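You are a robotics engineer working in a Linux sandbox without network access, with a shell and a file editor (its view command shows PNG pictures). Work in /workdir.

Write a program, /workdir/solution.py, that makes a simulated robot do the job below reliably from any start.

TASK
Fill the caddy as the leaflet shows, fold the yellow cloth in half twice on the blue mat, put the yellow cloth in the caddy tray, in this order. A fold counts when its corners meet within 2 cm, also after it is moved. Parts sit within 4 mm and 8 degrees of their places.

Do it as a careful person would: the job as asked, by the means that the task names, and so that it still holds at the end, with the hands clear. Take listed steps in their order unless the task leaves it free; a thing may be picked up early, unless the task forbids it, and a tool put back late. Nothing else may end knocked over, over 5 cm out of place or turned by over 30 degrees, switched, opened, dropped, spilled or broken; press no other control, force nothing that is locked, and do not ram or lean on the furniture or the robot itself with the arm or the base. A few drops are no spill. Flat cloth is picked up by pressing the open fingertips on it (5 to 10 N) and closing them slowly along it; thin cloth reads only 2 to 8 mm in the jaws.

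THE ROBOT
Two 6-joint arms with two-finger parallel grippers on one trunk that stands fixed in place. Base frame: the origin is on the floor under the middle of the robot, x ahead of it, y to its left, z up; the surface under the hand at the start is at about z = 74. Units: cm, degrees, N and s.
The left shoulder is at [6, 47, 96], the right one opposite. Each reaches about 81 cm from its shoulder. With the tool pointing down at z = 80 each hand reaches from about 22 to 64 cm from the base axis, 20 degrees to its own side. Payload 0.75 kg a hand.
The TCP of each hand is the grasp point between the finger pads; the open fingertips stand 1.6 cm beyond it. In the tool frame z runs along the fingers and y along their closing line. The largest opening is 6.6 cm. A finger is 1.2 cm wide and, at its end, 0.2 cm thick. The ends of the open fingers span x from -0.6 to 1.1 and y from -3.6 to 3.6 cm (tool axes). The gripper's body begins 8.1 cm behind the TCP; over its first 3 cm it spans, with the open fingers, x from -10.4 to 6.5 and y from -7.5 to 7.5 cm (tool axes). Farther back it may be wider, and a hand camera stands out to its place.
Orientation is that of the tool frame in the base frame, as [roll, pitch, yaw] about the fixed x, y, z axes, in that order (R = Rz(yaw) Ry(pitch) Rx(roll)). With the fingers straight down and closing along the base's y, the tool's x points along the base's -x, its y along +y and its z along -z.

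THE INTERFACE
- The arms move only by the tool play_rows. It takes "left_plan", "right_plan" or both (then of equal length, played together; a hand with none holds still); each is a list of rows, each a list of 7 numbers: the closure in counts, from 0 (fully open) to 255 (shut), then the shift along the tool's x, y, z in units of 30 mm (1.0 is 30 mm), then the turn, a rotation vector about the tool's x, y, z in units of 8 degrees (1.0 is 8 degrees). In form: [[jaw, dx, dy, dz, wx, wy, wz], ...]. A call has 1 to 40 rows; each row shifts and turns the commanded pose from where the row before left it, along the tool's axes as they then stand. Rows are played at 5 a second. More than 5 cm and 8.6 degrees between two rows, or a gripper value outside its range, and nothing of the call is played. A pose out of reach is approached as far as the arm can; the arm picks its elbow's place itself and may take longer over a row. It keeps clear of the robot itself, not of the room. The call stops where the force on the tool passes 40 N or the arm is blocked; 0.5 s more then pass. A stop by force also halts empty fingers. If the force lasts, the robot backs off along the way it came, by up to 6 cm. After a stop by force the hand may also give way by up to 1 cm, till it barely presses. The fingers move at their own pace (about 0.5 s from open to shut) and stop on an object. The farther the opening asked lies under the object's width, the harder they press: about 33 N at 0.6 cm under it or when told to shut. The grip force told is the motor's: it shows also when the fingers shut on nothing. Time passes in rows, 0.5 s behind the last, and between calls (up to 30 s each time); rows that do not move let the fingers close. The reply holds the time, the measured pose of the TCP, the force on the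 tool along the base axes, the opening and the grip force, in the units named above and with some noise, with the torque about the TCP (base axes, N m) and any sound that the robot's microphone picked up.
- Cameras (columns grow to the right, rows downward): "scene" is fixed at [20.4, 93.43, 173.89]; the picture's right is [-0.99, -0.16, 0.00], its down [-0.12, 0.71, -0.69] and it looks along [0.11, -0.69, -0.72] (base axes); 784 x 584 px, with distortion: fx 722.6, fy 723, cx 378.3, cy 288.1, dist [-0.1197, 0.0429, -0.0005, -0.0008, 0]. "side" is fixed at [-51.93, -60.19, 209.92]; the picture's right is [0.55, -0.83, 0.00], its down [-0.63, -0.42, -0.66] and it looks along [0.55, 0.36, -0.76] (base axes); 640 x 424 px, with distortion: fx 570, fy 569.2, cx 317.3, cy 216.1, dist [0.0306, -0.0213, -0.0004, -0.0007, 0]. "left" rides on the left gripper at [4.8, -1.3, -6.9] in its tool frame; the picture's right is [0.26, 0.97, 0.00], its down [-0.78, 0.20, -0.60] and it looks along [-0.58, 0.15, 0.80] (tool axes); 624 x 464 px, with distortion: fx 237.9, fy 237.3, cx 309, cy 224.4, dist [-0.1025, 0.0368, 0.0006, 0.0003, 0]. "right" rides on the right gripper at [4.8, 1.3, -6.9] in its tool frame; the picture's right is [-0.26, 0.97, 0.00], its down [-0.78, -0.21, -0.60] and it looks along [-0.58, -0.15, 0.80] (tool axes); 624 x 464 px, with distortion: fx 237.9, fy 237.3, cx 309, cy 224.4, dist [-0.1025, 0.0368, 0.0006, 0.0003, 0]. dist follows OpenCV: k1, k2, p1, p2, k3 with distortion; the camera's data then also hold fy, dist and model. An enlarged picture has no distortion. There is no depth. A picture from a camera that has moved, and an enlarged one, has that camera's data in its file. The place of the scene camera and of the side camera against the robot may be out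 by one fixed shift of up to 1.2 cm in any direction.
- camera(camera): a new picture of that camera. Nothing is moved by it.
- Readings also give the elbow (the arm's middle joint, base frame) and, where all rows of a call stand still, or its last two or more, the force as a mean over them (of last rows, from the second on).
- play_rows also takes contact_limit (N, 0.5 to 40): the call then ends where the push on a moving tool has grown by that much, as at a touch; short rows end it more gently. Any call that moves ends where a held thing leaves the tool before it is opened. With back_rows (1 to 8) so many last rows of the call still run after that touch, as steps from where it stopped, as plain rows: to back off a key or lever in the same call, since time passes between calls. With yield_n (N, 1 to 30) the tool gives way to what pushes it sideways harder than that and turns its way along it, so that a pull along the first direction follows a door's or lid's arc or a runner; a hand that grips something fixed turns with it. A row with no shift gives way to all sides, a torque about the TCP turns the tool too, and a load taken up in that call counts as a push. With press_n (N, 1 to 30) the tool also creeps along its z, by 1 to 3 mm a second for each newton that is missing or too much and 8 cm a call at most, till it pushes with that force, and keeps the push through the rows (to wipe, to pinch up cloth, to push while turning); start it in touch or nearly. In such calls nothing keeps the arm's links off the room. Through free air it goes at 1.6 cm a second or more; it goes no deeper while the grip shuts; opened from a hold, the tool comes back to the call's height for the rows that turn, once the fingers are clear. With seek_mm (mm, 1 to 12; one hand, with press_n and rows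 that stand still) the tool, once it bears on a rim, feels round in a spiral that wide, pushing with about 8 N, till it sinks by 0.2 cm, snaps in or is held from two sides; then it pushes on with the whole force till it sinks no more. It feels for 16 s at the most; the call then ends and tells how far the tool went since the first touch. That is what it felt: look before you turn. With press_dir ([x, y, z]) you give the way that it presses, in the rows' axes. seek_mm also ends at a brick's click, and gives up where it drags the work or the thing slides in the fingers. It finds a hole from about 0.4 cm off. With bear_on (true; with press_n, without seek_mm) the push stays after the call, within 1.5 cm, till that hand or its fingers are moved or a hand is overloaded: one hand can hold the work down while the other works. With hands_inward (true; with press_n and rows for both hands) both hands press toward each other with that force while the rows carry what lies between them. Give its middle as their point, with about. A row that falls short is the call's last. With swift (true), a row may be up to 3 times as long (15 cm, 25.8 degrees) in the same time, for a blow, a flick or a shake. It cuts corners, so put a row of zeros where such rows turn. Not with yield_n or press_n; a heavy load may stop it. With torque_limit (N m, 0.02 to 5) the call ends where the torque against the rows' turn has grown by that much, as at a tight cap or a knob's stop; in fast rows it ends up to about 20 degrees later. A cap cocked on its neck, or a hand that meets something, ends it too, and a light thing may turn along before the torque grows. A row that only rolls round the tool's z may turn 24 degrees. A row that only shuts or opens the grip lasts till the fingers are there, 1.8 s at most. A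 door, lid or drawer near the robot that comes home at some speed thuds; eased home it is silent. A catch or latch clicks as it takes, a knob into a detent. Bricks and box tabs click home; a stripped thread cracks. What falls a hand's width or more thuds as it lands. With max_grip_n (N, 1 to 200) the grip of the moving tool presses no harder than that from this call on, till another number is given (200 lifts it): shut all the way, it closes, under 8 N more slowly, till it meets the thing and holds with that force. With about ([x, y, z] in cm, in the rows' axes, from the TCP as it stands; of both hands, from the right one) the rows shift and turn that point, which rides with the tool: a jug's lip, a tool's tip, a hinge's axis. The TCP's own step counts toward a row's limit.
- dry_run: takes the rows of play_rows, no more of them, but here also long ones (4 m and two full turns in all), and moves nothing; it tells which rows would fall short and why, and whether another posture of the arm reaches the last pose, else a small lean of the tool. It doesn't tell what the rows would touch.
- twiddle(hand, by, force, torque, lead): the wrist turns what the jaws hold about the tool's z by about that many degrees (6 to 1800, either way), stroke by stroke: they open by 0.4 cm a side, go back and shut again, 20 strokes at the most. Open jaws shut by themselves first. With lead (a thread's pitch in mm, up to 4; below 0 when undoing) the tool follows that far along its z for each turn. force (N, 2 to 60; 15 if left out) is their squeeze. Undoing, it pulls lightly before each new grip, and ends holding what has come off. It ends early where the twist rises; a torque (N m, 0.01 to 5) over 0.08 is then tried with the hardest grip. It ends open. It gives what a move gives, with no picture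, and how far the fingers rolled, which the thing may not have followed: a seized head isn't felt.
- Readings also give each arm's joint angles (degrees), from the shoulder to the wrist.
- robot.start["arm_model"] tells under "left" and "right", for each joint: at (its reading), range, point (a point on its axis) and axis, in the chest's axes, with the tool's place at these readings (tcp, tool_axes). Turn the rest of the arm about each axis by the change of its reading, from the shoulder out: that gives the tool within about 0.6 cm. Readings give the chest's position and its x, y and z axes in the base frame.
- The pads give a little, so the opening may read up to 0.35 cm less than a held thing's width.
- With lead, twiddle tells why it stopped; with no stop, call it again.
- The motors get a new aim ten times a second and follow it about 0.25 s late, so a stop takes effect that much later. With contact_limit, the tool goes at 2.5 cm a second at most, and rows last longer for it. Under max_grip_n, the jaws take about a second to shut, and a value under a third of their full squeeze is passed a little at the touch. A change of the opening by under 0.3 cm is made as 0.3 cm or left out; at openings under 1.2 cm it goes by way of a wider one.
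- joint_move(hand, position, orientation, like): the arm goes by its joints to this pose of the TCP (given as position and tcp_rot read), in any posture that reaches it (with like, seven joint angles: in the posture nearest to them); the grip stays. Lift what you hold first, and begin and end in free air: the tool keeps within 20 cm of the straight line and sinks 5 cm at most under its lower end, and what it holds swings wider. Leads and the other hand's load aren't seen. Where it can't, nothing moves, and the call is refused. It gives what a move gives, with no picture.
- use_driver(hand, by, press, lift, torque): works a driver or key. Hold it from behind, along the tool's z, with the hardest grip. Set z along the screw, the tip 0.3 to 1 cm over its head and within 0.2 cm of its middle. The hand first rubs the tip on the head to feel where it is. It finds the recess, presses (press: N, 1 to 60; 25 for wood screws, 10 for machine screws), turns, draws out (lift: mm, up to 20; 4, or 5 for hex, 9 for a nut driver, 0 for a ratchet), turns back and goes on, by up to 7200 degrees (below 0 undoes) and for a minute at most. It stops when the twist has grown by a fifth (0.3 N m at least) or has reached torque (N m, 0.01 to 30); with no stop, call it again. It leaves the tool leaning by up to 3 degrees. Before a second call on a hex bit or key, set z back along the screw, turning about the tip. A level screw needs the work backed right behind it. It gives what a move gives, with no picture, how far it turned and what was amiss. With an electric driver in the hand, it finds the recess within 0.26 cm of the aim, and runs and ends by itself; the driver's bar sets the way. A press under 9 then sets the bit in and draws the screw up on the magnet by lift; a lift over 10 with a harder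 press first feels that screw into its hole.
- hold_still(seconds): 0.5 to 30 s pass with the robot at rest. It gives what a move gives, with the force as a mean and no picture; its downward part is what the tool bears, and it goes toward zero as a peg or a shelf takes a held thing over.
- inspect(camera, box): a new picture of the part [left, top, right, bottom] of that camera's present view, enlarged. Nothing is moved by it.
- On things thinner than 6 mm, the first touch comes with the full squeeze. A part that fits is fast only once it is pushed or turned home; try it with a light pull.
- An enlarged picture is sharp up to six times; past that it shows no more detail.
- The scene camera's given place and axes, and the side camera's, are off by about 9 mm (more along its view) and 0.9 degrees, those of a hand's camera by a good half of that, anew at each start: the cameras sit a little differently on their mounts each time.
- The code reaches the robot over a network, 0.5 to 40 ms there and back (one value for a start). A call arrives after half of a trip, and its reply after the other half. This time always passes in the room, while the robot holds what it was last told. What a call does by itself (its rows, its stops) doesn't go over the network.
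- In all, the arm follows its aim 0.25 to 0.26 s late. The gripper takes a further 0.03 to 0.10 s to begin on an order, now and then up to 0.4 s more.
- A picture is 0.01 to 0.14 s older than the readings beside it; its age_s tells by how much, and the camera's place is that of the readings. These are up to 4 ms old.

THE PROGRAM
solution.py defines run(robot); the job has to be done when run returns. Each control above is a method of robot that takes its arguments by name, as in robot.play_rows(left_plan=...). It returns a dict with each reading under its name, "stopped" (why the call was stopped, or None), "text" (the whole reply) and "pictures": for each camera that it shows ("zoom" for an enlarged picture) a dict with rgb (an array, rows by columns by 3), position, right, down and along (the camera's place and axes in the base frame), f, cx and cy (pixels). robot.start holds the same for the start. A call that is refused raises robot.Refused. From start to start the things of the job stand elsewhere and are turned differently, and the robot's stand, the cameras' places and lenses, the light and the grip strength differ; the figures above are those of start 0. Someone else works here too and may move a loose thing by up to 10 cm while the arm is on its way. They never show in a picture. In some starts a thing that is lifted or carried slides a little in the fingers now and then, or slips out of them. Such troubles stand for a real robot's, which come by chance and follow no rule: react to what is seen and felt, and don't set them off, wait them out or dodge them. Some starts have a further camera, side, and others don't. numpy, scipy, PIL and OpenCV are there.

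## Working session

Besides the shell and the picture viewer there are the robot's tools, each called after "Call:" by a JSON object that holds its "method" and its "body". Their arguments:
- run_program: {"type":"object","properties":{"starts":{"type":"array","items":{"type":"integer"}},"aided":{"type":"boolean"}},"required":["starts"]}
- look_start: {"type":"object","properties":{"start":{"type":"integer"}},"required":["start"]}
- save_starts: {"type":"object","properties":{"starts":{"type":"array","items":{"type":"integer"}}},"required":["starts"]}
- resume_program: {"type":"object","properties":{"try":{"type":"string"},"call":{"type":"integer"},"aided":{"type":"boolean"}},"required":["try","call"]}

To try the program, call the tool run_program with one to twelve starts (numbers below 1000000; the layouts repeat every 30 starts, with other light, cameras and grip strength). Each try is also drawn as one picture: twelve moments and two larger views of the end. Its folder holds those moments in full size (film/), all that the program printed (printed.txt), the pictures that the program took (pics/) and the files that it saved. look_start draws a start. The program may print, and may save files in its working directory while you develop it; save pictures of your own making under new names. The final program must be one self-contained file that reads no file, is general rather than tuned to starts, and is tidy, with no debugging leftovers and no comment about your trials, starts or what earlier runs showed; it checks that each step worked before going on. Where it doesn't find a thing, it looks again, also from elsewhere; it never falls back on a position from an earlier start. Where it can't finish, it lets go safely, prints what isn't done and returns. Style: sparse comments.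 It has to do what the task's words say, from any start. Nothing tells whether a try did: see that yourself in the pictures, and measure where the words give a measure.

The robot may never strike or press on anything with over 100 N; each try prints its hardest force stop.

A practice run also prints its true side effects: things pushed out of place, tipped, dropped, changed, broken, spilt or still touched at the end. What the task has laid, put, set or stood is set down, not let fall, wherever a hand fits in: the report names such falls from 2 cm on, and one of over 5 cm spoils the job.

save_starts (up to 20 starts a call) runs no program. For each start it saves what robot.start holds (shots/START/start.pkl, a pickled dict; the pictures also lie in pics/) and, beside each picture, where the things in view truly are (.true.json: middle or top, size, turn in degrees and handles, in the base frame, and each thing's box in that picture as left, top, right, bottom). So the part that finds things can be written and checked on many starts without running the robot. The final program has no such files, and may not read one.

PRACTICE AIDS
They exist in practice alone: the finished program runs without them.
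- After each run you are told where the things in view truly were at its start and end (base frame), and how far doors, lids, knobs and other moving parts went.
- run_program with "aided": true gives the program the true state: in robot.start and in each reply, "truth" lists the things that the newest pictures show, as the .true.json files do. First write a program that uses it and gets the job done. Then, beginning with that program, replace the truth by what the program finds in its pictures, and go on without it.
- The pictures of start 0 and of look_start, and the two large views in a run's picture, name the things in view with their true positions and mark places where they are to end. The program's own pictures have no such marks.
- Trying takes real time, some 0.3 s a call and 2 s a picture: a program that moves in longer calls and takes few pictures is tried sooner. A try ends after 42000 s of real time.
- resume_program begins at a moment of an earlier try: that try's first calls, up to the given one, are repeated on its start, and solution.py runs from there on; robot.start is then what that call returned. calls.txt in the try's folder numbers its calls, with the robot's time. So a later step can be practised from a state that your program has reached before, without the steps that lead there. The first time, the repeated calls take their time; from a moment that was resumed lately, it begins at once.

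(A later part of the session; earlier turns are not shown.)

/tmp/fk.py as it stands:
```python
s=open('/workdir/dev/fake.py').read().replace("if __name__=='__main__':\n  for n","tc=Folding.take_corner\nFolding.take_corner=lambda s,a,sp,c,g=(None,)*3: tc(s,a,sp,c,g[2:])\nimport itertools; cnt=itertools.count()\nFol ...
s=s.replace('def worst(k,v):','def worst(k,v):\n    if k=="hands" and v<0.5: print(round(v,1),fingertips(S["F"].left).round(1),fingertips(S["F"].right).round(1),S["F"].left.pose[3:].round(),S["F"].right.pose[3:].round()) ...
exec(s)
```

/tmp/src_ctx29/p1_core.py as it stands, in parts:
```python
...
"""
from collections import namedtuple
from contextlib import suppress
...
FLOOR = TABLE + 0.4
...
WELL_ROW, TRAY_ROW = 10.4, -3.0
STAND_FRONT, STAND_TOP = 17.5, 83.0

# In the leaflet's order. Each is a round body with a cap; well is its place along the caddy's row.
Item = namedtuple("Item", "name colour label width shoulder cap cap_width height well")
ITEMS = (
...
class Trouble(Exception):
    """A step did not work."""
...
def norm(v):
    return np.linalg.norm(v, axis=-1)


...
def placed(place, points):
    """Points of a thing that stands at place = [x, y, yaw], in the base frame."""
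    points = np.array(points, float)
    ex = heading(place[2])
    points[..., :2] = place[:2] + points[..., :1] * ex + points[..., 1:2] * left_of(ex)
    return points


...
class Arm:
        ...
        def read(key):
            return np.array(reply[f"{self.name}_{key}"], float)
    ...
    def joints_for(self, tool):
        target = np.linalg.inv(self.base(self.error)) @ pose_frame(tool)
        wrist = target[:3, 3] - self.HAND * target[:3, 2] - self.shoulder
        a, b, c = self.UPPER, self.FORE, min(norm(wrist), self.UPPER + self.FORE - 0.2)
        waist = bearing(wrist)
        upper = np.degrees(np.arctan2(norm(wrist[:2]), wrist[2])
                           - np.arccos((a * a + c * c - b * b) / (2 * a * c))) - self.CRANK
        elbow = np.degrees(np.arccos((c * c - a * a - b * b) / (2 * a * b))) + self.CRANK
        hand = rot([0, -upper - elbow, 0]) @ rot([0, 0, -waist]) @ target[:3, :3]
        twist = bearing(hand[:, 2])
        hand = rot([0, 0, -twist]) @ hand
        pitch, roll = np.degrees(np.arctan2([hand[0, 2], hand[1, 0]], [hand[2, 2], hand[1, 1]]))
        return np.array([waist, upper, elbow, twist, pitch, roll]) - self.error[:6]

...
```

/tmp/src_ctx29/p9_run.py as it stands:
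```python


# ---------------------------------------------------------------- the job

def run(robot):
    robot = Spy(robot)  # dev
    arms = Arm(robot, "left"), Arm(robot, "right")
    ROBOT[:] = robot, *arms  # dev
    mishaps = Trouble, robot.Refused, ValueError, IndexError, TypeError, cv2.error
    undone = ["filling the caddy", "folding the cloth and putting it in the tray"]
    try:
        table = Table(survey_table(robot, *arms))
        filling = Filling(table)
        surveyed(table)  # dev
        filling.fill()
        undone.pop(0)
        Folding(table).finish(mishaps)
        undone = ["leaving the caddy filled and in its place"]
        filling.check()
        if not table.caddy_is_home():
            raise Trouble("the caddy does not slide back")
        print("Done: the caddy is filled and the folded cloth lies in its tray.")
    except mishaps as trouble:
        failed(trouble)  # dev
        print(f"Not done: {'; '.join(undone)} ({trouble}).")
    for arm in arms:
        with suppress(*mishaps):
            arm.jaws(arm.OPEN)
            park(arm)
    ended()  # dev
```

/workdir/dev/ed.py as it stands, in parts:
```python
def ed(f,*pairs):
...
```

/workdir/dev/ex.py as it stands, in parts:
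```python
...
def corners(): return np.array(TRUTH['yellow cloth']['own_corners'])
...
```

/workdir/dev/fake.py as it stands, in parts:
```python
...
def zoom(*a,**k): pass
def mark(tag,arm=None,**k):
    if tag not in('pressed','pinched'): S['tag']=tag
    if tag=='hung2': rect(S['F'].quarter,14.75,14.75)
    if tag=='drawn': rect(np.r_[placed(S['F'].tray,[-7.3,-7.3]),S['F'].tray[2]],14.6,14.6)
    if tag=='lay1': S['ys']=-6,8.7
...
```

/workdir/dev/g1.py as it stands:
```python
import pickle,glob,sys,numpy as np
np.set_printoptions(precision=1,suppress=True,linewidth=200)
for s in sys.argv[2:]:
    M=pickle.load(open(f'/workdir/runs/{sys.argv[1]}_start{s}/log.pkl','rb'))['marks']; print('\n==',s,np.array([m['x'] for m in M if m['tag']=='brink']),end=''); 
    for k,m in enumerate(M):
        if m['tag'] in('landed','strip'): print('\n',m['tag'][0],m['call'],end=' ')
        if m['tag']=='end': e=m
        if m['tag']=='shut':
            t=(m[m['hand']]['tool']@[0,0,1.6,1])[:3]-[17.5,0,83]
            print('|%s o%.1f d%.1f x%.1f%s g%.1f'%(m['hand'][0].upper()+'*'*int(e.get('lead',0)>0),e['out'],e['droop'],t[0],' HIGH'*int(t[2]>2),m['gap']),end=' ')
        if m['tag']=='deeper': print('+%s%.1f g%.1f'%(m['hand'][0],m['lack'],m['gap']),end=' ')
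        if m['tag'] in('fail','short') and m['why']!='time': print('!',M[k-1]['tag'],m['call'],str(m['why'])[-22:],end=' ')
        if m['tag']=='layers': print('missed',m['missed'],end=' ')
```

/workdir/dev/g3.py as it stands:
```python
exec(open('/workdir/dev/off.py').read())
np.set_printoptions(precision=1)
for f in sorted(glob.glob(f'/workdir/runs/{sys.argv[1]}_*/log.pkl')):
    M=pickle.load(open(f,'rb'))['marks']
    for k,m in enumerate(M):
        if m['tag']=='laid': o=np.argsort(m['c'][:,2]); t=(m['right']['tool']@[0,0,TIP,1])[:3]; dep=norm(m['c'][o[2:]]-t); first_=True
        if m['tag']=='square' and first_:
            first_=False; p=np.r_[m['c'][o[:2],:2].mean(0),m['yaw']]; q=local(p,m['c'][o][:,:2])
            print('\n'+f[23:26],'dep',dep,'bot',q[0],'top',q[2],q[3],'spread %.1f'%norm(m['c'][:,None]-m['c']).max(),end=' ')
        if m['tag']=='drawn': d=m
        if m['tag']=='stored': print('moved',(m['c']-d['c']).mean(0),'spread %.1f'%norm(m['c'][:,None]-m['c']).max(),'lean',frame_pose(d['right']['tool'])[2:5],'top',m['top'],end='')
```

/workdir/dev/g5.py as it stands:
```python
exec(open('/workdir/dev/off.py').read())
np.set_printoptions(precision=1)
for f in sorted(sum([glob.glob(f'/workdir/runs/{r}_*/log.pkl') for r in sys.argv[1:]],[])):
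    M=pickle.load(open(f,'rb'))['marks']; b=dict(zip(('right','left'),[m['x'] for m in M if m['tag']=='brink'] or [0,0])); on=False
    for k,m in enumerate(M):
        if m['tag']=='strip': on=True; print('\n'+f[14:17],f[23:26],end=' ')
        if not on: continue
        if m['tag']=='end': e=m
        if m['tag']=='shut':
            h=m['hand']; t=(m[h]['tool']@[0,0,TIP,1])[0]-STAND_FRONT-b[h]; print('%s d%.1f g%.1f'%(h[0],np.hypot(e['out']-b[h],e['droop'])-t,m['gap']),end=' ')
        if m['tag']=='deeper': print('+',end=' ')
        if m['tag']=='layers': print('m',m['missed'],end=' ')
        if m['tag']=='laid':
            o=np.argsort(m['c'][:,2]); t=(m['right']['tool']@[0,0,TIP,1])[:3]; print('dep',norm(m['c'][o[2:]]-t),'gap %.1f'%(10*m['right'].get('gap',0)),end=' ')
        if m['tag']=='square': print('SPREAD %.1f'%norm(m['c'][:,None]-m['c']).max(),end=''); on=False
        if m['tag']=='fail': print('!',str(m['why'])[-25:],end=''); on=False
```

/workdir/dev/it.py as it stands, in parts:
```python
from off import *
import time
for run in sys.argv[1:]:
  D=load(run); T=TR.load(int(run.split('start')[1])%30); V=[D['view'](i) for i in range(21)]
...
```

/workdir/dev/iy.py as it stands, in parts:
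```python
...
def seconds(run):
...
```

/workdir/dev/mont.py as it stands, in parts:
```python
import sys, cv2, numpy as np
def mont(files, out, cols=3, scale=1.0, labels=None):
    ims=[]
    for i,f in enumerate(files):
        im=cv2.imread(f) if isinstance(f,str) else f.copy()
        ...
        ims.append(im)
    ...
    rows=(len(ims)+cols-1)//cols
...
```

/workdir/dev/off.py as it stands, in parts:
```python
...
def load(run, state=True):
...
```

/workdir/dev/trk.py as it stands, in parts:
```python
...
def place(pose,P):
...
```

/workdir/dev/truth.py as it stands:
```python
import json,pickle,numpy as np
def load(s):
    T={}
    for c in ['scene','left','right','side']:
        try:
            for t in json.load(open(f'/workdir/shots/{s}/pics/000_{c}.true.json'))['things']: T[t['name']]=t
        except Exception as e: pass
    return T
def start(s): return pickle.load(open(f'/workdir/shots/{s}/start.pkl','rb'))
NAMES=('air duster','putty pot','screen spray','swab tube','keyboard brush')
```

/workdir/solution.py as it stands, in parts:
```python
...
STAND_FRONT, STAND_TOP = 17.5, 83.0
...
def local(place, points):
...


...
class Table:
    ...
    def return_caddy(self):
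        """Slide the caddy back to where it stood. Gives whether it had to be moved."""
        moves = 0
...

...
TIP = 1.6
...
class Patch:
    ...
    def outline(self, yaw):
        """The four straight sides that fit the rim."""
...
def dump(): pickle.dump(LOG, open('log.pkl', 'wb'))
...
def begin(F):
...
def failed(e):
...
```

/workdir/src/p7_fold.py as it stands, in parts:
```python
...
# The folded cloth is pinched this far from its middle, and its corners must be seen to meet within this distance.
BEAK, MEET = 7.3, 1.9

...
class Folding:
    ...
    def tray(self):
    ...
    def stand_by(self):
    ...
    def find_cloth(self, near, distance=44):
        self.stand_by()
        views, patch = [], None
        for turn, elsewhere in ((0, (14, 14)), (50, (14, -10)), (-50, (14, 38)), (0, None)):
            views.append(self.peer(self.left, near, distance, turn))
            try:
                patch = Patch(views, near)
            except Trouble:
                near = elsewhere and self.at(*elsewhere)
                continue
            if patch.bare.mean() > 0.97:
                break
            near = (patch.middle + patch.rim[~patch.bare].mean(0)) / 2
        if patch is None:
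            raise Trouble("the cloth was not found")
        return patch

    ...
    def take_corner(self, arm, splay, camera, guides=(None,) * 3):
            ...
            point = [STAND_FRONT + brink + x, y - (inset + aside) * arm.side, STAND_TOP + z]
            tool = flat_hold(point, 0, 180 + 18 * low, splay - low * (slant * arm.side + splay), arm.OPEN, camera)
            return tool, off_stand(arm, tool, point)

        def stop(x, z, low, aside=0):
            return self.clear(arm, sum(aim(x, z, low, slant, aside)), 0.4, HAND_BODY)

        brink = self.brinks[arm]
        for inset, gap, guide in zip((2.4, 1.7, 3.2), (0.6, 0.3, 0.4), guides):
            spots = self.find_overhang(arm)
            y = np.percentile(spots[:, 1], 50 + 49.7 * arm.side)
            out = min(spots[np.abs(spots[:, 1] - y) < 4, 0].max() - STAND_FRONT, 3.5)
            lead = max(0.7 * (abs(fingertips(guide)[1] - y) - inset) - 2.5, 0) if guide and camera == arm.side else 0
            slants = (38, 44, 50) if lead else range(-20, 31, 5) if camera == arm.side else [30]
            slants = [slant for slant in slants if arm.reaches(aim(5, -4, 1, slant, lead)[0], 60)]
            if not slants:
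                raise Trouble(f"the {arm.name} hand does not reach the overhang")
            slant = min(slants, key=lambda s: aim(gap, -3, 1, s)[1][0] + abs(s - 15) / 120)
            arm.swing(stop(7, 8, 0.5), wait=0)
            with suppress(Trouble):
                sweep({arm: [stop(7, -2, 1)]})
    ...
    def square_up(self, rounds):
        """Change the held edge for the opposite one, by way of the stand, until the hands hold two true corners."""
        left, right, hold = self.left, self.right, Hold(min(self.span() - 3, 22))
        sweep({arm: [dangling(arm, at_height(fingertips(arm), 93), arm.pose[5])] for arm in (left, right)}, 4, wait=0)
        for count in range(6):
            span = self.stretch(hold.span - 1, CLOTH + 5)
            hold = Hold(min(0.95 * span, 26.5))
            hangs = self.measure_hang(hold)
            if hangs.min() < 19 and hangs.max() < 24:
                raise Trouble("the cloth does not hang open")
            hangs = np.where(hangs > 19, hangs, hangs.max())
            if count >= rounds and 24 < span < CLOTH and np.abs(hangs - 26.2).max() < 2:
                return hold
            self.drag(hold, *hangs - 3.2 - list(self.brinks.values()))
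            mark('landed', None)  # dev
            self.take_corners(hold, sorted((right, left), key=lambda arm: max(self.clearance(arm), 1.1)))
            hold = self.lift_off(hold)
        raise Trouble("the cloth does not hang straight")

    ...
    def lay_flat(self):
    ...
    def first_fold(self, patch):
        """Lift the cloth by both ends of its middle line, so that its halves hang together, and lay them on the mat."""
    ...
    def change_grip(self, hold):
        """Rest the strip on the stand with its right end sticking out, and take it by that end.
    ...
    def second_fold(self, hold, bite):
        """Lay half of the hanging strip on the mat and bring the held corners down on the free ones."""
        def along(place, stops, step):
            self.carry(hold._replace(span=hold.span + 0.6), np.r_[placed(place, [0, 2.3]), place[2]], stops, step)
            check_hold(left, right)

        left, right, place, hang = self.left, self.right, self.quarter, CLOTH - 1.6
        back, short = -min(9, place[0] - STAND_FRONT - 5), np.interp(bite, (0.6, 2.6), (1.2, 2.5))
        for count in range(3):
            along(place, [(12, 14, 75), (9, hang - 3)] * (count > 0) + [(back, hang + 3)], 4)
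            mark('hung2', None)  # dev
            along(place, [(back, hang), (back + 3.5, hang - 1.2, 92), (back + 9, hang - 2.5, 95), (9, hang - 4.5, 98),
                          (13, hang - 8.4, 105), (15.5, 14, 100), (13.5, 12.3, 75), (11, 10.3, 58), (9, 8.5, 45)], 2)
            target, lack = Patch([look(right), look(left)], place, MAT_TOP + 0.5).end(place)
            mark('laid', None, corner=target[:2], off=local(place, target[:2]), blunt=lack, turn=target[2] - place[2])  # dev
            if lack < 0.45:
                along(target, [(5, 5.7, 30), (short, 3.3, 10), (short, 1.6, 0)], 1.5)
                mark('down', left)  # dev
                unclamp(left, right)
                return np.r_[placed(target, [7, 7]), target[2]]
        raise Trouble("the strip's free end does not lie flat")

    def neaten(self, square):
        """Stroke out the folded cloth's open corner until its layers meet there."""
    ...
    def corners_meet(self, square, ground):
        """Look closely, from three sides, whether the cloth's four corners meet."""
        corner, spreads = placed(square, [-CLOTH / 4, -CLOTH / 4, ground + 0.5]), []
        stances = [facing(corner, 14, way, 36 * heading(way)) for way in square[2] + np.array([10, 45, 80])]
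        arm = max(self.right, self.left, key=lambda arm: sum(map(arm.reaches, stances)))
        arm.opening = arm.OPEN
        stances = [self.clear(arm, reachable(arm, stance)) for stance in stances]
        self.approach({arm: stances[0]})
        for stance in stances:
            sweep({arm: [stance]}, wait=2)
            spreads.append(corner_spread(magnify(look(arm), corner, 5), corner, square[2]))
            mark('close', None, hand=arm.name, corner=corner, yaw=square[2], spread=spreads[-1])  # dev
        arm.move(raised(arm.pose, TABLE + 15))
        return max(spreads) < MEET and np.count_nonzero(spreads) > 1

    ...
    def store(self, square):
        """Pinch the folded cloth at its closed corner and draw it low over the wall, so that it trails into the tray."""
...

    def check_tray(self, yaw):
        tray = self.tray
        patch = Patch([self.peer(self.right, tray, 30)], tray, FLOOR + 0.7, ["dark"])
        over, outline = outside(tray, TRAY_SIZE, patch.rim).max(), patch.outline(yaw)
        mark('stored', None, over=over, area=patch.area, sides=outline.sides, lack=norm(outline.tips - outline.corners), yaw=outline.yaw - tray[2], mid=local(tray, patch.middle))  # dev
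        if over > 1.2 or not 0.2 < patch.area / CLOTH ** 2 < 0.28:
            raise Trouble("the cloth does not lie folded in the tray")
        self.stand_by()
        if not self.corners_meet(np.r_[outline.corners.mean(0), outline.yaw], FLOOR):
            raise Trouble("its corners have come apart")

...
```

```bash
cd /workdir; python3 dev/g3.py 150; echo; python3 dev/g5.py 150; cat > dev/g6.py <<'E'
exec(open('/workdir/dev/off.py').read())
np.set_printoptions(precision=1,suppress=True,linewidth=200)
for f in sorted(sum([glob.glob(f'/workdir/runs/{r}_*/log.pkl') for r in sys.argv[1:]],[])):
    M=pickle.load(open(f,'rb'))['marks']
    for k,m in enumerate(M):
        if m['tag']=='square': print('\n'+f[14:17],f[23:26],'MAT',m['call'],'true %.1f ridges %.2f'%(norm(m['c'][:,None]-m['c']).max(),m['ridges']),m['sides'],end=' ')
        if m['tag']=='stored': print('\n'+f[14:17],f[23:26],'TRAY',m['call'],'true %.1f over %.1f area %.3f'%(norm(m['c'][:,None]-m['c']).max(),m['over'],m['area']/29.5**2),m['sides'],m['mid'],end=' ')
        if m['tag']=='close': print('%s%.1f'%(m['hand'][0],m['spread']),end=' ')
E
python3 dev/g6.py 148 149 150
```

```text
241 dep [3.1 3.8] bot [0.2 0. ] top [-0.5 -0.1] [-0.9 -0.6] spread 1.4 moved [-0.1  0.   0.1] spread 1.5 lean [77.5 -0.6  1.2] top 77.7moved [2.6 0.8 0.1] spread 1.6 lean [77.5 -0.6  1.2] top 77.7
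241 dep [3.4 3.6] bot [1.3 0.5] top [-2.2 -0.6] [-1.6 -1.1] spread 3.7 moved [-0.1  0.   0. ] spread 1.7 lean [77.5  7.3  4.4] top 77.3
243 dep [3.2 3.5] bot [ 0.1 -0.3] top [-1.  -0.3] [-1.5 -0.3] spread 1.7 moved [-0.2  0.2  0. ] spread 1.4 lean [77.2 -0.6  1.1] top 77.5
244 dep [3.1 3.9] bot [ 0.2 -0.1] top [-0.4 -0.3] [-1.3 -0.7] spread 1.6 moved [-0.   0.1  0. ] spread 1.8 lean [77.4 -0.5  0.8] top 77.8moved [ 5.4 11.3  0. ] spread 1.8 lean [77.4 -0.5  0.8] top 77.8
248 dep [2.9 3.2] bot [ 0.2 -0. ] top [-1.2  1. ] [-1.9  1. ] spread 2.3 
251 dep [4.2 3.2] bot [0.2 0. ] top [-0.1 -1.2] [ 0.1 -0.7] spread 1.4 moved [-0.   0.3  0.1] spread 1.8 lean [76.9 -0.9  0.3] top 77.6
257 dep [3.4 3.7] bot [0.2 0.1] top [-1.9  1.7] [-3.   3.5] spread 4.7 
258 dep [3.2 4.5] bot [-0.2 -0.1] top [ 0.5 -0.5] [-0.2 -1.6] spread 1.7 moved [0.1 0.2 0. ] spread 1.7 lean [76.8 -1.5  0.3] top 77.0
264 dep [1.6 1.5] bot [-1.9 -1.3] top [-2.3 -0.4] [-2.3 -0.5] spread 4.6 moved [-0.2  0.1  0.1] spread 2.1 lean [77.  -1.1  0.6] top 76.8

150 241 r d2.3 g2.4 l d3.1 g2.4 m 0 dep [3.1 3.8] gap 2.4 SPREAD 1.4
150 241 r d2.4 g2.4 l d3.1 g2.4 m 0 dep [3.4 3.6] gap 2.4 SPREAD 3.7
150 243 r d2.3 g2.3 l d3.2 g2.0 m 0 dep [3.2 3.5] gap 2.3 SPREAD 1.7
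150 244 r d0.8 g1.9 l d3.1 g2.7 m 147 r d3.3 g2.3 dep [3.1 3.9] gap 2.3 SPREAD 1.6
150 248 r d3.0 g2.5 l d2.2 g2.5 m 0 dep [2.9 3.2] gap 2.5 SPREAD 2.3
150 251 r d1.7 g2.4 l d3.1 g2.4 m 0 dep [4.2 3.2] gap 2.4 SPREAD 1.4
150 257 r d3.1 g2.5 l d2.7 g7.6 m 0 dep [3.4 3.7] gap 2.5 SPREAD 4.7
150 258 r d2.5 g2.5 l d2.6 g2.5 m 0 dep [3.2 4.5] gap 2.2 SPREAD 1.7
150 262 r d1.0 g8.1 l d2.7 g2.2 m 198 !  not get hold of a corner
150 264 r d1.5 g2.6 l d2.8 g2.7 m 0 dep [1.7 1.5] gap 2.6 dep [1.7 1.6] gap 2.6 dep [1.6 1.5] gap 2.6 SPREAD 4.6
148 200 MAT 566 true 1.5 ridges 0.00 [15.  15.  15.1 15.2] r0.6 r0.6 r0.6 
148 200 MAT 590 true 1.5 ridges 0.00 [15.2 14.2 15.1 15. ] 
148 200 TRAY 604 true 1.0 over -0.4 area 0.235 [15.2 13.2 13.2 14.8] [ 0.8 -0.9] r0.8 r1.2 r1.3 
148 203 MAT 482 true 1.6 ridges 0.00 [15.1 14.6 14.9 15.7] r0.6 r1.0 r1.1 
148 203 MAT 505 true 1.5 ridges 0.00 [15.  14.3 15.1 15.6] 
148 203 TRAY 519 true 1.6 over -0.5 area 0.233 [15.4 13.1 12.5 16.1] [ 0.6 -0. ] r1.6 r1.7 r1.2 
148 205 MAT 618 true 2.6 ridges 0.00 [16.3 15.3 14.9 15.4] r2.2 r2.2 r2.1 
148 205 MAT 641 true 2.6 ridges 0.00 [16.4 15.  15.  15.4] 
148 205 MAT 989 true 1.7 ridges 0.00 [15.2 15.  14.5 15. ] r0.8 r0.8 r0.8 
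148 205 MAT 1012 true 1.8 ridges 0.00 [15.1 14.6 14.9 14.9] 
148 205 TRAY 1026 true 1.4 over -0.3 area 0.231 [15.6 13.3 12.5 15.4] [0.1 0.6] l0.7 l0.8 l0.7 
148 210 MAT 657 true 1.7 ridges 0.00 [15.1 15.1 14.9 15.3] r0.8 r0.9 r1.1 
148 210 MAT 680 true 1.7 ridges 0.00 [15.  15.2 15.1 15.2] 
148 210 TRAY 700 true 1.0 over 3.4 area 0.229 [16.  12.2 12.9 14.9] [5.7 0.7] 
148 212 MAT 496 true 2.1 ridges 0.00 [15.2 14.7 14.9 16.2] r0.9 r1.0 r1.2 
148 212 MAT 519 true 2.2 ridges 0.00 [15.1 14.6 15.3 16.3] 
148 212 TRAY 533 true 1.9 over -0.4 area 0.244 [15.4 13.6 13.4 16. ] [1.  0.2] l1.2 l1.1 l1.1 
148 217 MAT 491 true 1.9 ridges 0.00 [15.2 14.9 14.8 15.7] r0.8 r0.7 r0.6 
148 217 MAT 514 true 1.8 ridges 0.00 [15.2 14.8 14.9 15.5] 
148 217 TRAY 534 true 1.7 over -0.5 area 0.247 [15.  13.4 13.9 16.2] [0.3 0.4] l0.8 l0.8 l0.7 
148 222 MAT 701 true 2.1 ridges 0.00 [14.9 15.  15.6 16.6] 
148 222 MAT 1176 true 2.1 ridges 0.00 [15.1 14.9 14.7 14.9] r0.8 r1.0 r1.6 
148 222 MAT 1199 true 2.0 ridges 0.00 [15.7 15.2 14.7 15.2] 
148 222 TRAY 1219 true 1.7 over 0.8 area 0.245 [14.3 14.5 14.2 15.6] [ 2.1 -1.2] 
149 135 MAT 1024 true 1.6 ridges 0.00 [14.9 14.5 14.4 14.6] l1.4 l2.6 l1.9 
149 135 MAT 1043 true 1.3 ridges 0.00 [14.9 14.5 14.4 14.4] l1.0 l1.3 l1.1 
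149 135 MAT 1062 true 1.4 ridges 0.00 [15.  14.4 14.4 14.3] 
149 135 TRAY 1076 true 1.4 over -0.4 area 0.237 [15.1 13.5 13.6 14.7] [0.1 0.3] l1.7 l2.4 l1.7 
149 219 MAT 718 true 14.1 ridges 0.00 [15.7 14.9 14.3 15.4] l0.9 l0.9 l0.9 
149 219 MAT 737 true 14.1 ridges 0.00 [15.4 14.9 14.7 15.8] 
149 219 TRAY 751 true 13.4 over 0.4 area 0.251 [15.8 12.6 14.1 17.5] [-0.1  0.2] l3.9 l2.8 l3.8 
149 222 MAT 707 true 2.5 ridges 0.00 [15.4 13.9 14.3 14.9] r2.7 r3.2 r3.2 
149 222 MAT 730 true 1.9 ridges 0.00 [15.3 13.8 14.3 14.8] r1.5 r2.1 r2.2 
149 222 MAT 753 true 1.8 ridges 0.00 [15.4 13.8 14.4 14.8] r1.4 r2.0 r2.0 
149 222 MAT 1026 true 1.0 ridges 0.00 [14.9 14.5 14.4 14.6] r0.9 r0.9 r1.2 
149 222 MAT 1049 true 1.1 ridges 0.00 [15.2 14.7 14.3 14.4] 
149 222 TRAY 1063 true 1.1 over -0.1 area 0.233 [15.1 12.6 13.4 15.3] [ 1.1 -1.1] l1.4 l1.4 l1.2 
149 222 TRAY 1092 true 1.1 over -0.2 area 0.235 [15.2 13.1 13.2 15. ] [ 1.1 -1.2] l1.4 l1.3 l1.2 
149 239 MAT 781 true 14.4 ridges 0.00 [13.7 29.1 19.4 14.7] 
150 241 MAT 609 true 1.4 ridges 0.00 [15.2 14.6 14.8 15.4] r0.9 r0.8 r0.8 
150 241 MAT 632 true 1.4 ridges 0.00 [15.3 14.6 14.7 15.1] 
150 241 TRAY 646 true 1.5 over -0.3 area 0.231 [15.7 13.  12.7 14.9] [-0.2 -0.1] l1.8 l1.7 l1.6 
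150 241 TRAY 675 true 1.6 over -0.2 area 0.231 [15.6 13.1 12.7 14.8] [-0.2  0. ] l1.9 l1.7 l1.7 
150 241 MAT 976 true 3.7 ridges 0.00 [15.4 14.8 14.6 14.9] l1.1 l3.4 l3.5 
150 241 MAT 995 true 3.9 ridges 0.00 [15.6 14.7 14.6 15. ] l1.2 l1.6 l1.0 
150 241 MAT 1014 true 3.8 ridges 0.00 [15.6 14.6 14.6 14.9] 
150 241 TRAY 1028 true 1.7 over 2.0 area 0.248 [15.1 13.6 13.8 15.6] [-0.3  1.5] 
150 243 MAT 461 true 1.7 ridges 0.00 [15.  14.9 14.7 14.7] r0.6 r0.7 r0.7 
150 243 MAT 484 true 1.6 ridges 0.00 [15.1 14.7 14.8 14.7] 
150 243 TRAY 498 true 1.4 over -0.3 area 0.236 [15.6 12.9 13.4 15.1] [-0.2  0.3] l0.9 l1.2 l1.4 
150 244 MAT 727 true 1.6 ridges 0.00 [15.3 14.9 14.5 15.1] l1.0 l1.1 l1.1 
150 244 MAT 747 true 1.6 ridges 0.00 [15.2 15.  14.7 15.1] 
150 244 TRAY 761 true 1.8 over 0.3 area 0.245 [15.3 13.2 14.  15.8] [ 0.1 -1.5] l0.9 l1.0 l1.0 
150 244 TRAY 790 true 1.8 over -0.0 area 0.241 [15.1 13.3 13.9 15.7] [ 0.  -1.4] l0.8 l1.0 l1.1 
150 248 MAT 565 true 2.3 ridges 0.00 [15.2 14.7 14.4 15.1] l2.0 l2.5 l2.1 
150 248 MAT 584 true 2.3 ridges 0.00 [15.6 14.6 14.4 15.4] l1.9 l2.1 l2.4 
150 248 MAT 603 true 2.2 ridges 0.00 [15.4 14.7 14.5 15.3] r1.9 r2.2 r2.4 
150 251 MAT 622 true 1.4 ridges 0.00 [14.7 14.6 15.1 15.8] l1.0 l1.0 l1.1 
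150 251 MAT 641 true 1.3 ridges 0.00 [14.8 14.6 15.  15.6] 
150 251 TRAY 655 true 1.8 over -0.6 area 0.234 [15.  13.3 12.9 15.6] [ 0.6 -0.9] l2.2 l2.2 l1.2 
150 257 MAT 548 true 4.7 ridges 0.00 [16.2 14.5 14.5 16.8] 
150 258 MAT 793 true 1.7 ridges 0.00 [14.7 14.8 15.  16.1] l0.6 l1.5 l0.7 
150 258 MAT 812 true 1.6 ridges 0.00 [14.9 14.9 15.1 16.2] 
150 258 TRAY 826 true 1.7 over -0.4 area 0.247 [15.  13.4 13.7 16.2] [ 0.1 -0.3] l1.5 l1.3 l1.4 
150 264 MAT 824 true 4.6 ridges 0.00 [15.  14.7 14.6 15.2] l1.1 l1.0 l1.0 
150 264 MAT 843 true 4.6 ridges 0.00 [15.  14.9 14.6 15.1] 
150 264 TRAY 857 true 2.1 over -0.4 area 0.245 [15.5 13.2 13.2 16.4] [ 0.5 -0.2] l1.4 l2.3 l2.2 
```

```bash
cd /workdir; python3 dev/g1.py 150 244 246 248 257 262 264 266 267 | cut -c1-260
```

```text
== 244 [-0.4 -0.6]
 l 376 |L o2.0 d1.2 x-0.3 g1.9 |R o1.9 d1.5 x1.2 g1.1 
 l 412 |L o-0.2 d3.1 x-0.4 g1.9 |R o0.5 d2.7 x0.7 g0.0 |R o0.5 d2.5 x0.5 g0.0 ! end 455 None ! short 458 t get hold of a corner 
 l 561 |L o1.7 d0.1 x-0.6 g1.9 |R o1.6 d0.0 x1.1 g1.9 
 l 597 |L o2.0 d1.9 x-0.7 g1.9 |R o1.4 d3.0 x0.5 g10.3 
 s 655 |R o1.7 d2.2 x1.8 HIGH g1.9 |L o2.9 d1.8 x0.2 g2.7 missed 147 ! end 689 None ! end 699 None |R* o3.5 d1.6 x0.5 HIGH g2.3 
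== 246 [-0.1 -0.3]! tail 390 oth does not hang open ! pinched 430 st corner was not seen ! caught 495 oes not hold the cloth 
 l 607 |R o1.1 d0.7 x0.2 g2.0 |L o-0.2 d0.0 x0.4 g0.0 |L o-0.4 d0.0 x0.3 g0.0 ! end 650 None ! short 653 t get hold of a corner 
== 248 [-0.4 -0.4]
 l 383 |R o1.4 d0.8 x-0.5 g0.0 |R o2.0 d2.7 x-0.2 g1.6 |L o0.7 d3.1 x-0.5 g2.0 
 l 430 |R o1.9 d1.8 x-0.2 g1.8 |L o1.3 d2.8 x-0.2 g1.8 
 l 465 |R o1.1 d5.5 x2.0 g2.0 |L o2.0 d2.0 x-0.3 g1.8 
 s 527 |R o2.3 d1.5 x-0.3 g2.5 |L o2.5 d1.2 x0.5 g2.5 missed 0 ! close 617 ts corners do not meet 
 l 694 |R o1.3 d0.4 x-0.1 g0.0 |R o1.1 d0.4 x-0.8 g0.0 |R o1.1 d0.2 x-0.3 g0.0 ! shut 732 t get hold of a corner 
== 257 [0.4 0.3]
 l 360 |R o2.5 d1.0 x0.6 g1.8 |L o2.6 d0.5 x0.5 g1.8 
 l 395 |R o2.8 d1.3 x0.7 g2.0 |L o2.6 d1.8 x0.4 g0.0 |L o2.5 d2.0 x0.6 g2.2 
 l 441 |R o1.6 d5.8 x3.2 g2.0 |L o2.3 d0.8 x0.4 g2.2 
 s 509 |R o3.5 d1.6 x0.8 g2.5 |L o3.4 d1.2 x0.9 g7.6 missed 0 ! square 549 econd fold is not even 
 l 763 |R o2.8 d1.8 x0.6 g1.6 |L o2.0 d2.3 x0.4 g2.7 
 l 798 |R o2.5 d1.6 x0.6 g2.0 |L o2.0 d1.9 x0.6 g0.0 |L o2.3 d3.7 x1.4 g2.2 
 l 891 |R o2.0 d2.2 x0.3 g1.8 |L o2.5 d0.2 x0.3 g1.6 
 l 982 |R o2.6 d0.7 x0.3 g2.0 |L o2.2 d1.0 x0.0 g2.2 
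 l 1055 |R o2.5 d0.8 x0.6 g1.8 |L o2.9 d0.0 x0.5 g2.0 ! pinched 1121 loth does not lie flat 
== 262 [-0.9 -0.9]! tail 332 oth does not hang open 
 l 452 |L o1.7 d1.6 x-0.4 g2.0 |R o1.1 d2.0 x0.4 g2.0 
 l 487 |L o1.0 d2.0 x-0.5 g1.7 |R o1.6 d1.8 x0.5 g2.0 
 s 552 |R o1.4 d1.8 x1.0 g8.1 |L o1.9 d1.3 x-0.5 g2.2 missed 198 ! end 586 None ! end 596 None ! end 606 None ! short 609 t get hold of a corner 
== 264 [-0.9 -0.9]
 l 329 |L o0.5 d5.5 x1.9 g2.0 |R o1.0 d1.2 x0.6 g0.0 |R o0.7 d0.8 x0.2 g1.5 
 l 376 |L o1.3 d1.9 x-0.7 g2.1 |R o1.9 d0.4 x0.1 g2.9 
 l 411 |L o0.7 d2.5 x-0.6 g2.3 |R o1.4 d1.2 x0.7 g2.3 
 l 446 |L o0.2 d2.8 x-0.7 g1.6 |R o2.0 d1.6 x0.5 g3.2 
 l 481 |L o0.7 d2.7 x-0.5 g2.3 |R o1.9 d1.5 x0.2 g2.6 
 l 517 |L o0.2 d2.8 x-0.7 g1.8 |R o2.0 d1.6 x0.6 g3.2 ! up 542 does not hang straight 
 l 646 |L o1.4 d1.9 x-0.5 g0.0 |L o1.9 d1.8 x-0.6 g2.0 |R o1.1 d2.0 x0.3 g8.9 
 l 692 |L o0.8 d2.7 x-0.6 g2.1 |R o0.7 d2.3 x0.4 g2.0 
 s 777 |R o2.2 d1.3 x0.9 HIGH g2.6 |L o2.0 d1.3 x-0.5 g2.7 missed 0 ! close 871 orners have come apart 
== 266 [-0.2 -0.2]
 l 334 |R o2.2 d1.2 x0.4 g1.8 |L o1.7 d2.7 x0.2 HIGH g0.0 |L o1.3 d4.9 x1.6 g0.0 |L* o1.1 d4.6 x0.8 HIGH g0.0 ! shut 388 t get hold of a corner 
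 l 481 |R o2.3 d1.6 x0.5 g1.8 |L o0.8 d2.7 x1.2 g1.8 
 l 516 |R o2.0 d2.2 x0.5 g1.8 |L o0.8 d2.5 x1.1 g0.0 |L o1.0 d2.3 x1.2 g0.0 ! end 559 None ! short 562 t get hold of a corner ! stretched 646 oes not hold the cloth 
== 267 [0.2 0.1]
 l 349 |R o-0.5 d0.0 x0.1 g0.0 |R o-0.5 d0.0 x0.5 g0.0 |R o-0.5 d0.0 x0.2 g0.0 ! shut 385 t get hold of a corner 
 l 501 |R o2.9 d1.0 x0.3 g2.4 |L o2.2 d1.3 x0.3 g1.7 
 l 537 |R o2.3 d0.5 x0.4 g2.8 |L o2.3 d1.9 x-0.0 g9.8 
 l 574 |R o2.9 d1.8 x0.2 g3.2 |L o1.9 d1.8 x0.1 g1.7 
 l 609 |R o2.5 d0.1 x0.4 g2.4 |L o2.8 d0.7 x0.4 g2.1 
 l 645 |R o2.6 d1.2 x0.3 g2.4 |L o1.3 d2.5 x0.2 g1.7 
 l 680 |R o2.2 d0.0 x0.2 g2.4 |L o2.8 d0.5 x0.5 g1.7 ! up 706 does not hang straight 
```

```bash
cd /workdir; grep -h "placed(place, \[0, [0-9.]*\]), place\[2\]\], stops\|5.7, 30" runs/140_start181/solution.py runs/148_start200/solution.py runs/149_start222/solution.py | cut -c1-160; cat > dev/g7.py <<'E'
exec(open('/workdir/dev/off.py').read())
np.set_printoptions(precision=1,suppress=True,linewidth=200)
for s in sys.argv[2:]:
    M=pickle.load(open(f'/workdir/runs/{sys.argv[1]}_start{s}/log.pkl','rb'))['marks']; print('==',s)
    for k,m in enumerate(M):
        if m['tag']=='short' and M[k-1]['tag']=='end':
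            e=M[k-1]; print(' short',m['call'],m['why'],'slant',e['slant'],'lead %.1f shift %.1f y %.1f'%(e['lead'],e['shift'],e['y']),'off',m['off'][0],*[(m[h]['tool']@[0,0,TIP,1])[:3]-[17.5,0,83] for h in('right','left')])
        if m['tag']=='tail':
            t=[(m[h]['tool']@[0,0,TIP,1])[:3] for h in('right','left')]
            print(' tail',m['call'],np.array(m['hangs']),'span %.1f'%st['span'],'bites',np.array([norm(m['c']-x).min() for x in t]))
        if m['tag']=='stretched': st=m
E
python3 dev/g7.py 150 244 262 264 266 267; cat > dev/g8.py <<'E'
exec(open('/workdir/dev/off.py').read())
np.set_printoptions(precision=1,suppress=True,linewidth=200); A=[]
for f in sorted(sum([glob.glob(f'/workdir/runs/{r}_*/log.pkl') for r in sys.argv[1:]],[])):
    L=pickle.load(open(f,'rb')); M=L['marks']; b=dict(zip(('right','left'),[m['x'] for m in M if m['tag']=='brink'] or [0,0])); dep={}
    for k,m in enumerate(M):
        if m['tag']=='end': e=m
        if m['tag']=='shut':
            h=m['hand']; t=(m[h]['tool']@[0,0,TIP,1])[0]-STAND_FRONT-b[h]; dep[h]=np.hypot(e['out']-b[h],e['droop'])-t
        if m['tag']=='laid': o=np.argsort(m['c'][:,2]); st=0
        if m['tag']=='square' and st==0:
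            st=1; q=local(np.r_[m['c'][o[:2],:2].mean(0),m['yaw']],m['c'][o]); A.append([f[14:17],f[23:26],dep['right'],np.c_[q,m['c'][o,2]],None])
        if m['tag']=='stored' and st==1:
            st=2; q=local(np.r_[m['c'][o[:2],:2].mean(0),m['yaw']+L['state']['caddy'][2]],m['c'][o]); A[-1][4]=np.c_[q,m['c'][o,2]]
pickle.dump(A,open('/tmp/A.pkl','wb'))
for r,s,d,a,t in A: print(r,s,'d%.1f'%d,a[2:,:2].mean(0),'' if t is None else t[2:,:2].mean(0)-a[2:,:2].mean(0))
E
python3 dev/g8.py 148 149 150
```

```text
            self.carry(hold._replace(span=hold.span + 0.6), np.r_[placed(place, [0, 2.1]), place[2]], stops, step)
        along(target, [(5, 5.7, 30), (2.45, 3.3, 10), (2.45, 1.6, 0)], 1.5)
            self.carry(hold._replace(span=hold.span + 0.6), np.r_[placed(place, [0, 1.8]), place[2]], stops, step)
                along(target, [(4.7, 5.7, 30), (2.1, 3.3, 10), (2.1, 1.6, 0)], 1.5)
            self.carry(hold._replace(span=hold.span + 0.6), np.r_[placed(place, [0, 2.3]), place[2]], stops, step)
                along(target, [(5, 5.7, 30), (2.5, 3.3, 10), (2.5, 1.6, 0)], 1.5)
== 244
 tail 373 [25.6 24. ] span 25.0 bites [3.1 3.3]
 tail 409 [28.6 26.8] span 25.7 bites [2.9 2.5]
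 short 455 None slant 38 lead 13.7 shift 1.7 y -13.0 off [  1.6  13.6  -4.8  -5.1  21.8 -25.8] [ 1.3  4.7 -0.5] [-0.4 13.3  0.6]
 tail 558 [21.8 22. ] span 20.2 bites [2.1 4.3]
 tail 594 [28.6 27.2] span 18.5 bites [6.8 2.5]
 tail 630 [26.2 25.8] span 26.6 bites [2.9 3.4]
 short 689 None slant 38 lead 3.4 shift 1.4 y -3.4 off [  1.3   3.3  -4.1 -30.3  -9.6  12. ] [1.3 3.3 0.2] [1.  7.4 1. ]
 short 699 None slant 38 lead 4.0 shift 1.8 y -3.5 off [  1.2   3.8  -3.9 -30.   -9.3  12. ] [1.3 2.9 0.4] [1.  7.4 1. ]
== 262
 tail 330 [17.  20.8] span 25.5 bites [2.2 4.2]
 tail 449 [21.4 21.4] span 26.2 bites [2.8 5.2]
 tail 484 [27.6 27.4] span 26.8 bites [2.2 2.9]
 tail 519 [27.4 27.4] span 25.9 bites [2.7 3.1]
 short 586 None slant 38 lead 4.3 shift 1.3 y -3.1 off [  1.4   4.3  -4.9 -22.8  -4.2   3.8] [ 0.7  4.6 -0.6] [0.4 9.  1.1]
 short 596 None slant 38 lead 4.8 shift 1.7 y -3.1 off [  1.3   4.7  -4.5 -23.1  -3.9   3.6] [ 0.7  4.3 -0.2] [0.4 9.  1.1]
 short 606 None slant 38 lead 3.7 shift 1.5 y -3.1 off [  1.3   3.7  -4.7 -23.1  -4.2   3.4] [ 0.6  4.8 -0.4] [0.4 9.  1.1]
== 264
 tail 326 [19.2 21. ] span 23.1 bites [4.5 2.9]
 tail 373 [30. 26.] span 21.2 bites [4.7 1.3]
 tail 408 [28.  25.4] span 21.3 bites [1.8 3.2]
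 tail 443 [28.6 25.6] span 21.4 bites [1.9 1.1]
 tail 478 [26.6 25.4] span 21.2 bites [1.7 3.7]
 tail 514 [27.4 26.4] span 21.8 bites [2.3 1.4]
 tail 643 [25.4 24.4] span 27.3 bites [3.8 4. ]
 tail 689 [27.2 25.8] span 25.0 bites [2.7 0.8]
 tail 724 [25.8 25.8] span 26.5 bites [3.9 3.3]
== 266
 tail 331 [23. 26.] span 22.9 bites [3.9 2.5]
 tail 478 [22.8 25.6] span 22.2 bites [3.2 3.5]
 tail 513 [27.4 27.4] span 25.9 bites [2.8 2.7]
 short 559 None slant 38 lead 13.4 shift 1.4 y 15.9 off [  1.9 -13.2  -5.2  -5.1 -21.3  25.5] [  0.5 -10.    0.9] [ 1.3 -1.4 -0.6]
== 267
 tail 346 [17.  24.8] span 24.0 bites [2.7 2.6]
 tail 498 [26.4 25. ] span 21.8 bites [2.9 3.6]
 tail 534 [28.2 27.2] span 21.2 bites [3.  3.6]
 tail 571 [28. 27.] span 21.3 bites [2.2 2.5]
 tail 606 [26.8 26. ] span 21.3 bites [1.1 3.6]
 tail 642 [28.2 28.4] span 21.1 bites [1.2 2.4]
 tail 677 [27. 26.] span 21.7 bites [2.5 3.6]
148 200 d2.1 [-0.8 -0.6] [1.2 0.4]
148 203 d2.5 [-0.8 -0.8] [ 1.3 -0.2]
148 205 d3.4 [-1.2 -0.8] 
148 205 d2.9 [-1.2 -0.4] [ 0.3 -0.2]
148 210 d2.7 [-1.  -0.4] [0.7 0.1]
148 212 d2.4 [-1.1 -1.3] [ 1.3 -0.3]
148 217 d3.3 [-1.2 -1.1] [ 0.5 -0.2]
148 222 d3.7 [-0.3 -0.6] 
148 222 d2.1 [-0.8 -0.6] [ 0.7 -0.2]
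149 135 d3.3 [-0.2  0.6] [ 0.7 -0.1]
149 219 d0.5 [-7.  -5.5] [1.4 3. ]
149 222 d2.7 [-0.3  0.9] 
149 222 d3.6 [-0.3  0.3] [0.6 0.3]
149 239 d2.1 [1.7 2. ] 
150 241 d2.3 [-0.7 -0.3] [1.2 0.1]
150 241 d2.4 [-1.9 -0.8] [0.9 0.9]
150 243 d2.3 [-1.2 -0.3] [0.4 0.1]
150 244 d3.3 [-0.9 -0.5] [-0.1 -0.4]
150 248 d3.0 [-1.5  1. ] 
150 251 d1.7 [-0. -1.] [0.8 0.1]
150 257 d3.1 [-2.4  2.6] 
150 258 d2.5 [ 0.2 -1. ] [0.7 0.1]
150 264 d1.5 [-2.3 -0.5] [1.7 1.8]
```

```bash
cd /workdir; cat > /tmp/o.py <<'E'
import pickle,numpy as np,glob
np.set_printoptions(precision=2,suppress=True,linewidth=200)
A=pickle.load(open('/tmp/A.pkl','rb'))
def sp(c,d):
    c=c.copy(); c[2:,:2]+=d; return np.linalg.norm(c[:,None]-c,axis=-1).max()
def used(r,d): return {'148':(2.1,1.8),'149':(2.5,2.3),'150':(np.interp(d,(.6,2.6),(1.2,2.5)),2.3)}[r]
A=[a for a in A if sp(a[3],0)<3]
for slope in(0,.65):
  for short in (2.3,2.5,2.7,2.9):
    row=[]
    for aside in(2.3,2.6):
        D=[np.array([short-slope*np.clip(2.6-d,0,2),aside])-used(r,d) for r,s,d,a,t in A]
        m=np.array([sp(a[3],x) for a,x in zip(A,D)]); t=np.array([sp(a[4],x) for a,x in zip(A,D) if a[4] is not None])
        row+=['| mat %.2f %d tray %.2f max %.2f'%(m.mean(),(m>2).sum(),t.mean(),t.max())]
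    print(slope,short,*row)
from collections import Counter
C=Counter()
for f in sorted(glob.glob('/workdir/runs/1[345][0-9]_*/log.pkl')):
    if int(f[14:17])<136: continue
    seq=[]
    for m in pickle.load(open(f,'rb'))['marks']:
        if m['tag']=='stretched': s=m['span']
        if m['tag']=='tail': seq.append(s)
        if m['tag']=='seen' and seq:
            C[len(seq)]+=1
            if len(seq)>4: print('ok',np.array(seq))
            seq=[]
        if m['tag']=='fail':
            if len(seq)>4: print('fail',np.array(seq),m['why'][-20:])
            seq=[]
print(C)
E
python3 /tmp/o.py
```

```text
0 2.3 | mat 1.70 4 tray 1.44 max 2.09 | mat 1.72 4 tray 1.40 max 1.98
0 2.5 | mat 1.60 4 tray 1.48 max 2.26 | mat 1.61 4 tray 1.44 max 2.16
0 2.7 | mat 1.51 4 tray 1.55 max 2.44 | mat 1.52 4 tray 1.52 max 2.35
0 2.9 | mat 1.46 3 tray 1.67 max 2.62 | mat 1.46 4 tray 1.63 max 2.53
0.65 2.3 | mat 1.75 4 tray 1.38 max 2.01 | mat 1.77 4 tray 1.36 max 1.87
0.65 2.5 | mat 1.63 4 tray 1.40 max 1.84 | mat 1.65 4 tray 1.37 max 1.69
0.65 2.7 | mat 1.54 4 tray 1.47 max 1.93 | mat 1.54 4 tray 1.42 max 1.81
0.65 2.9 | mat 1.46 3 tray 1.56 max 2.10 | mat 1.46 4 tray 1.52 max 1.99
fail [23.49 23.76 23.34 23.21 23.2  22.86 23.74] es not hang straight
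fail [23.13 21.23 21.35 21.4  21.25 21.83] es not hang straight
fail [21.79 21.22 21.3  21.34 21.12 21.68] es not hang straight
Counter({3: 46, 2: 18, 4: 14})
```

```bash
cd /workdir; cat > /tmp/e2.py <<'E'
exec(open('/workdir/dev/ed.py').read())
ed('src/p7_fold.py',
'if hangs.min() < 19 and hangs.max() < 24:','if (hangs.min() < 19 and hangs.max() < 24) or (count > 2 and span < 24):',
'np.r_[placed(place, [0, 2.3]), place[2]], stops','np.r_[placed(place, [0, 2.5]), place[2]], stops',
'np.interp(bite, (0.6, 2.6), (1.2, 2.5))','np.interp(bite, (0.6, 2.6), (1.3, 2.6))',
'for inset, gap, guide in zip((2.4, 1.7, 3.2), (0.6, 0.3, 0.4), guides):','for inset, gap, apart, guide in zip((2.4, 1.7, 3.2), (0.6, 0.3, 0.4), (3.2, 4.2, 5), guides):',
'- inset) - 2.5, 0)','- inset) - apart, 0)',
'return max(spreads) < MEET and np.count_nonzero(spreads) > 1','return 0 < np.median(spreads) < MEET and max(spreads) < MEET + 0.6',
'BEAK, MEET = 7.3, 1.9','BEAK, MEET = 7.3, 1.95',
'def check_tray(self, yaw):','def find_in_tray(self, yaw):',
('''        self.stand_by()
        if not self.corners_meet(np.r_[outline.corners.mean(0)''',None),
'''        return np.r_[outline.corners.mean(0), outline.yaw]

    def fold_and_store(self):
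        strip = self.first_fold(self.lay_flat())
        square = self.second_fold(*self.change_grip(strip))
        square = self.find_in_tray(self.store(self.neaten(square)))
        self.stand_by()
        if not self.corners_meet(square, FLOOR):
            raise Trouble("its corners have come apart")
        if self.table.return_caddy():
            self.find_in_tray(square[2])

    def finish(self, mishaps, deadline):
        """Start over until the cloth lies well folded in the tray."""
        for attempts_left in reversed(range(ATTEMPTS)):
            begin(self)  # dev
            try:
                return self.fold_and_store()
            except mishaps as trouble:
                failed(trouble)  # dev
                print(f"An attempt at the cloth did not work: {trouble}.")
            again = attempts_left and time.monotonic() < deadline
            for step in (self.left.untangle, self.right.untangle, self.put_down,
                         self.arrange if again else self.table.return_caddy):
                with suppress(*mishaps):
                    step()
            if not again:
                raise Trouble("the cloth could not be folded well enough")
''')
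ed('src/p9_run.py','''    undone = ["filling the caddy", "folding the cloth and putting it in the tray"]
''','''    undone = ["filling the caddy", "folding the cloth and putting it in the tray"]
    deadline = time.monotonic() + PATIENCE
''','finish(mishaps)','finish(mishaps, deadline)')
ed('src/p1_core.py','from collections import namedtuple','import time\nfrom collections import namedtuple',
'STAND_FRONT, STAND_TOP = 17.5, 83.0\n','''STAND_FRONT, STAND_TOP = 17.5, 83.0
# The cloth is given up after so many attempts or so many seconds.
ATTEMPTS, PATIENCE = 30, 12300
''','min(norm(wrist), self.UPPER + self.FORE - 0.2)','np.clip(norm(wrist), 1, self.UPPER + self.FORE - 0.2)')
E
python3 /tmp/e2.py; dev/mf.sh; python3 dev/fake.py 9 16 4| cut -c1-200; python3 /tmp/fk.py 16 | tail -3; dev/mf.sh final; grep -n "time\b" solution.py | head; grep -c "mark(\|zoom(" solution.py; awk 'length>130' solution.py | wc -l
```

```text
undefined set()
unused ['run', 'shot']
2383 solution.py
9 28,8,-9/-2 28,8,-12/-2 >35,14,241(-25,-14) square:Rhigh-1.9 
16 32,3,-9/-2 33,6,-21/-2 >40,10,242(-25,-14) 
4 shift9.0 27,12,-3/8 28,15,-5/4 >37,19,225(-26,-10) tail:Rdev-12.0 tail:Rshort-0.5 tail:Rhigh-0.9 square:Lhigh-1.9 
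16 32,3,-9/-2 33,6,-21/-2 >40,10,242(-25,-14) 
undefined set()
unused ['run']
2260 solution.py
6:import time
1437:    """Move one or both hands through their stops, keeping time with each other."""
2228:            again = attempts_left and time.monotonic() < deadline
2243:    deadline = time.monotonic() + PATIENCE
0
1
```

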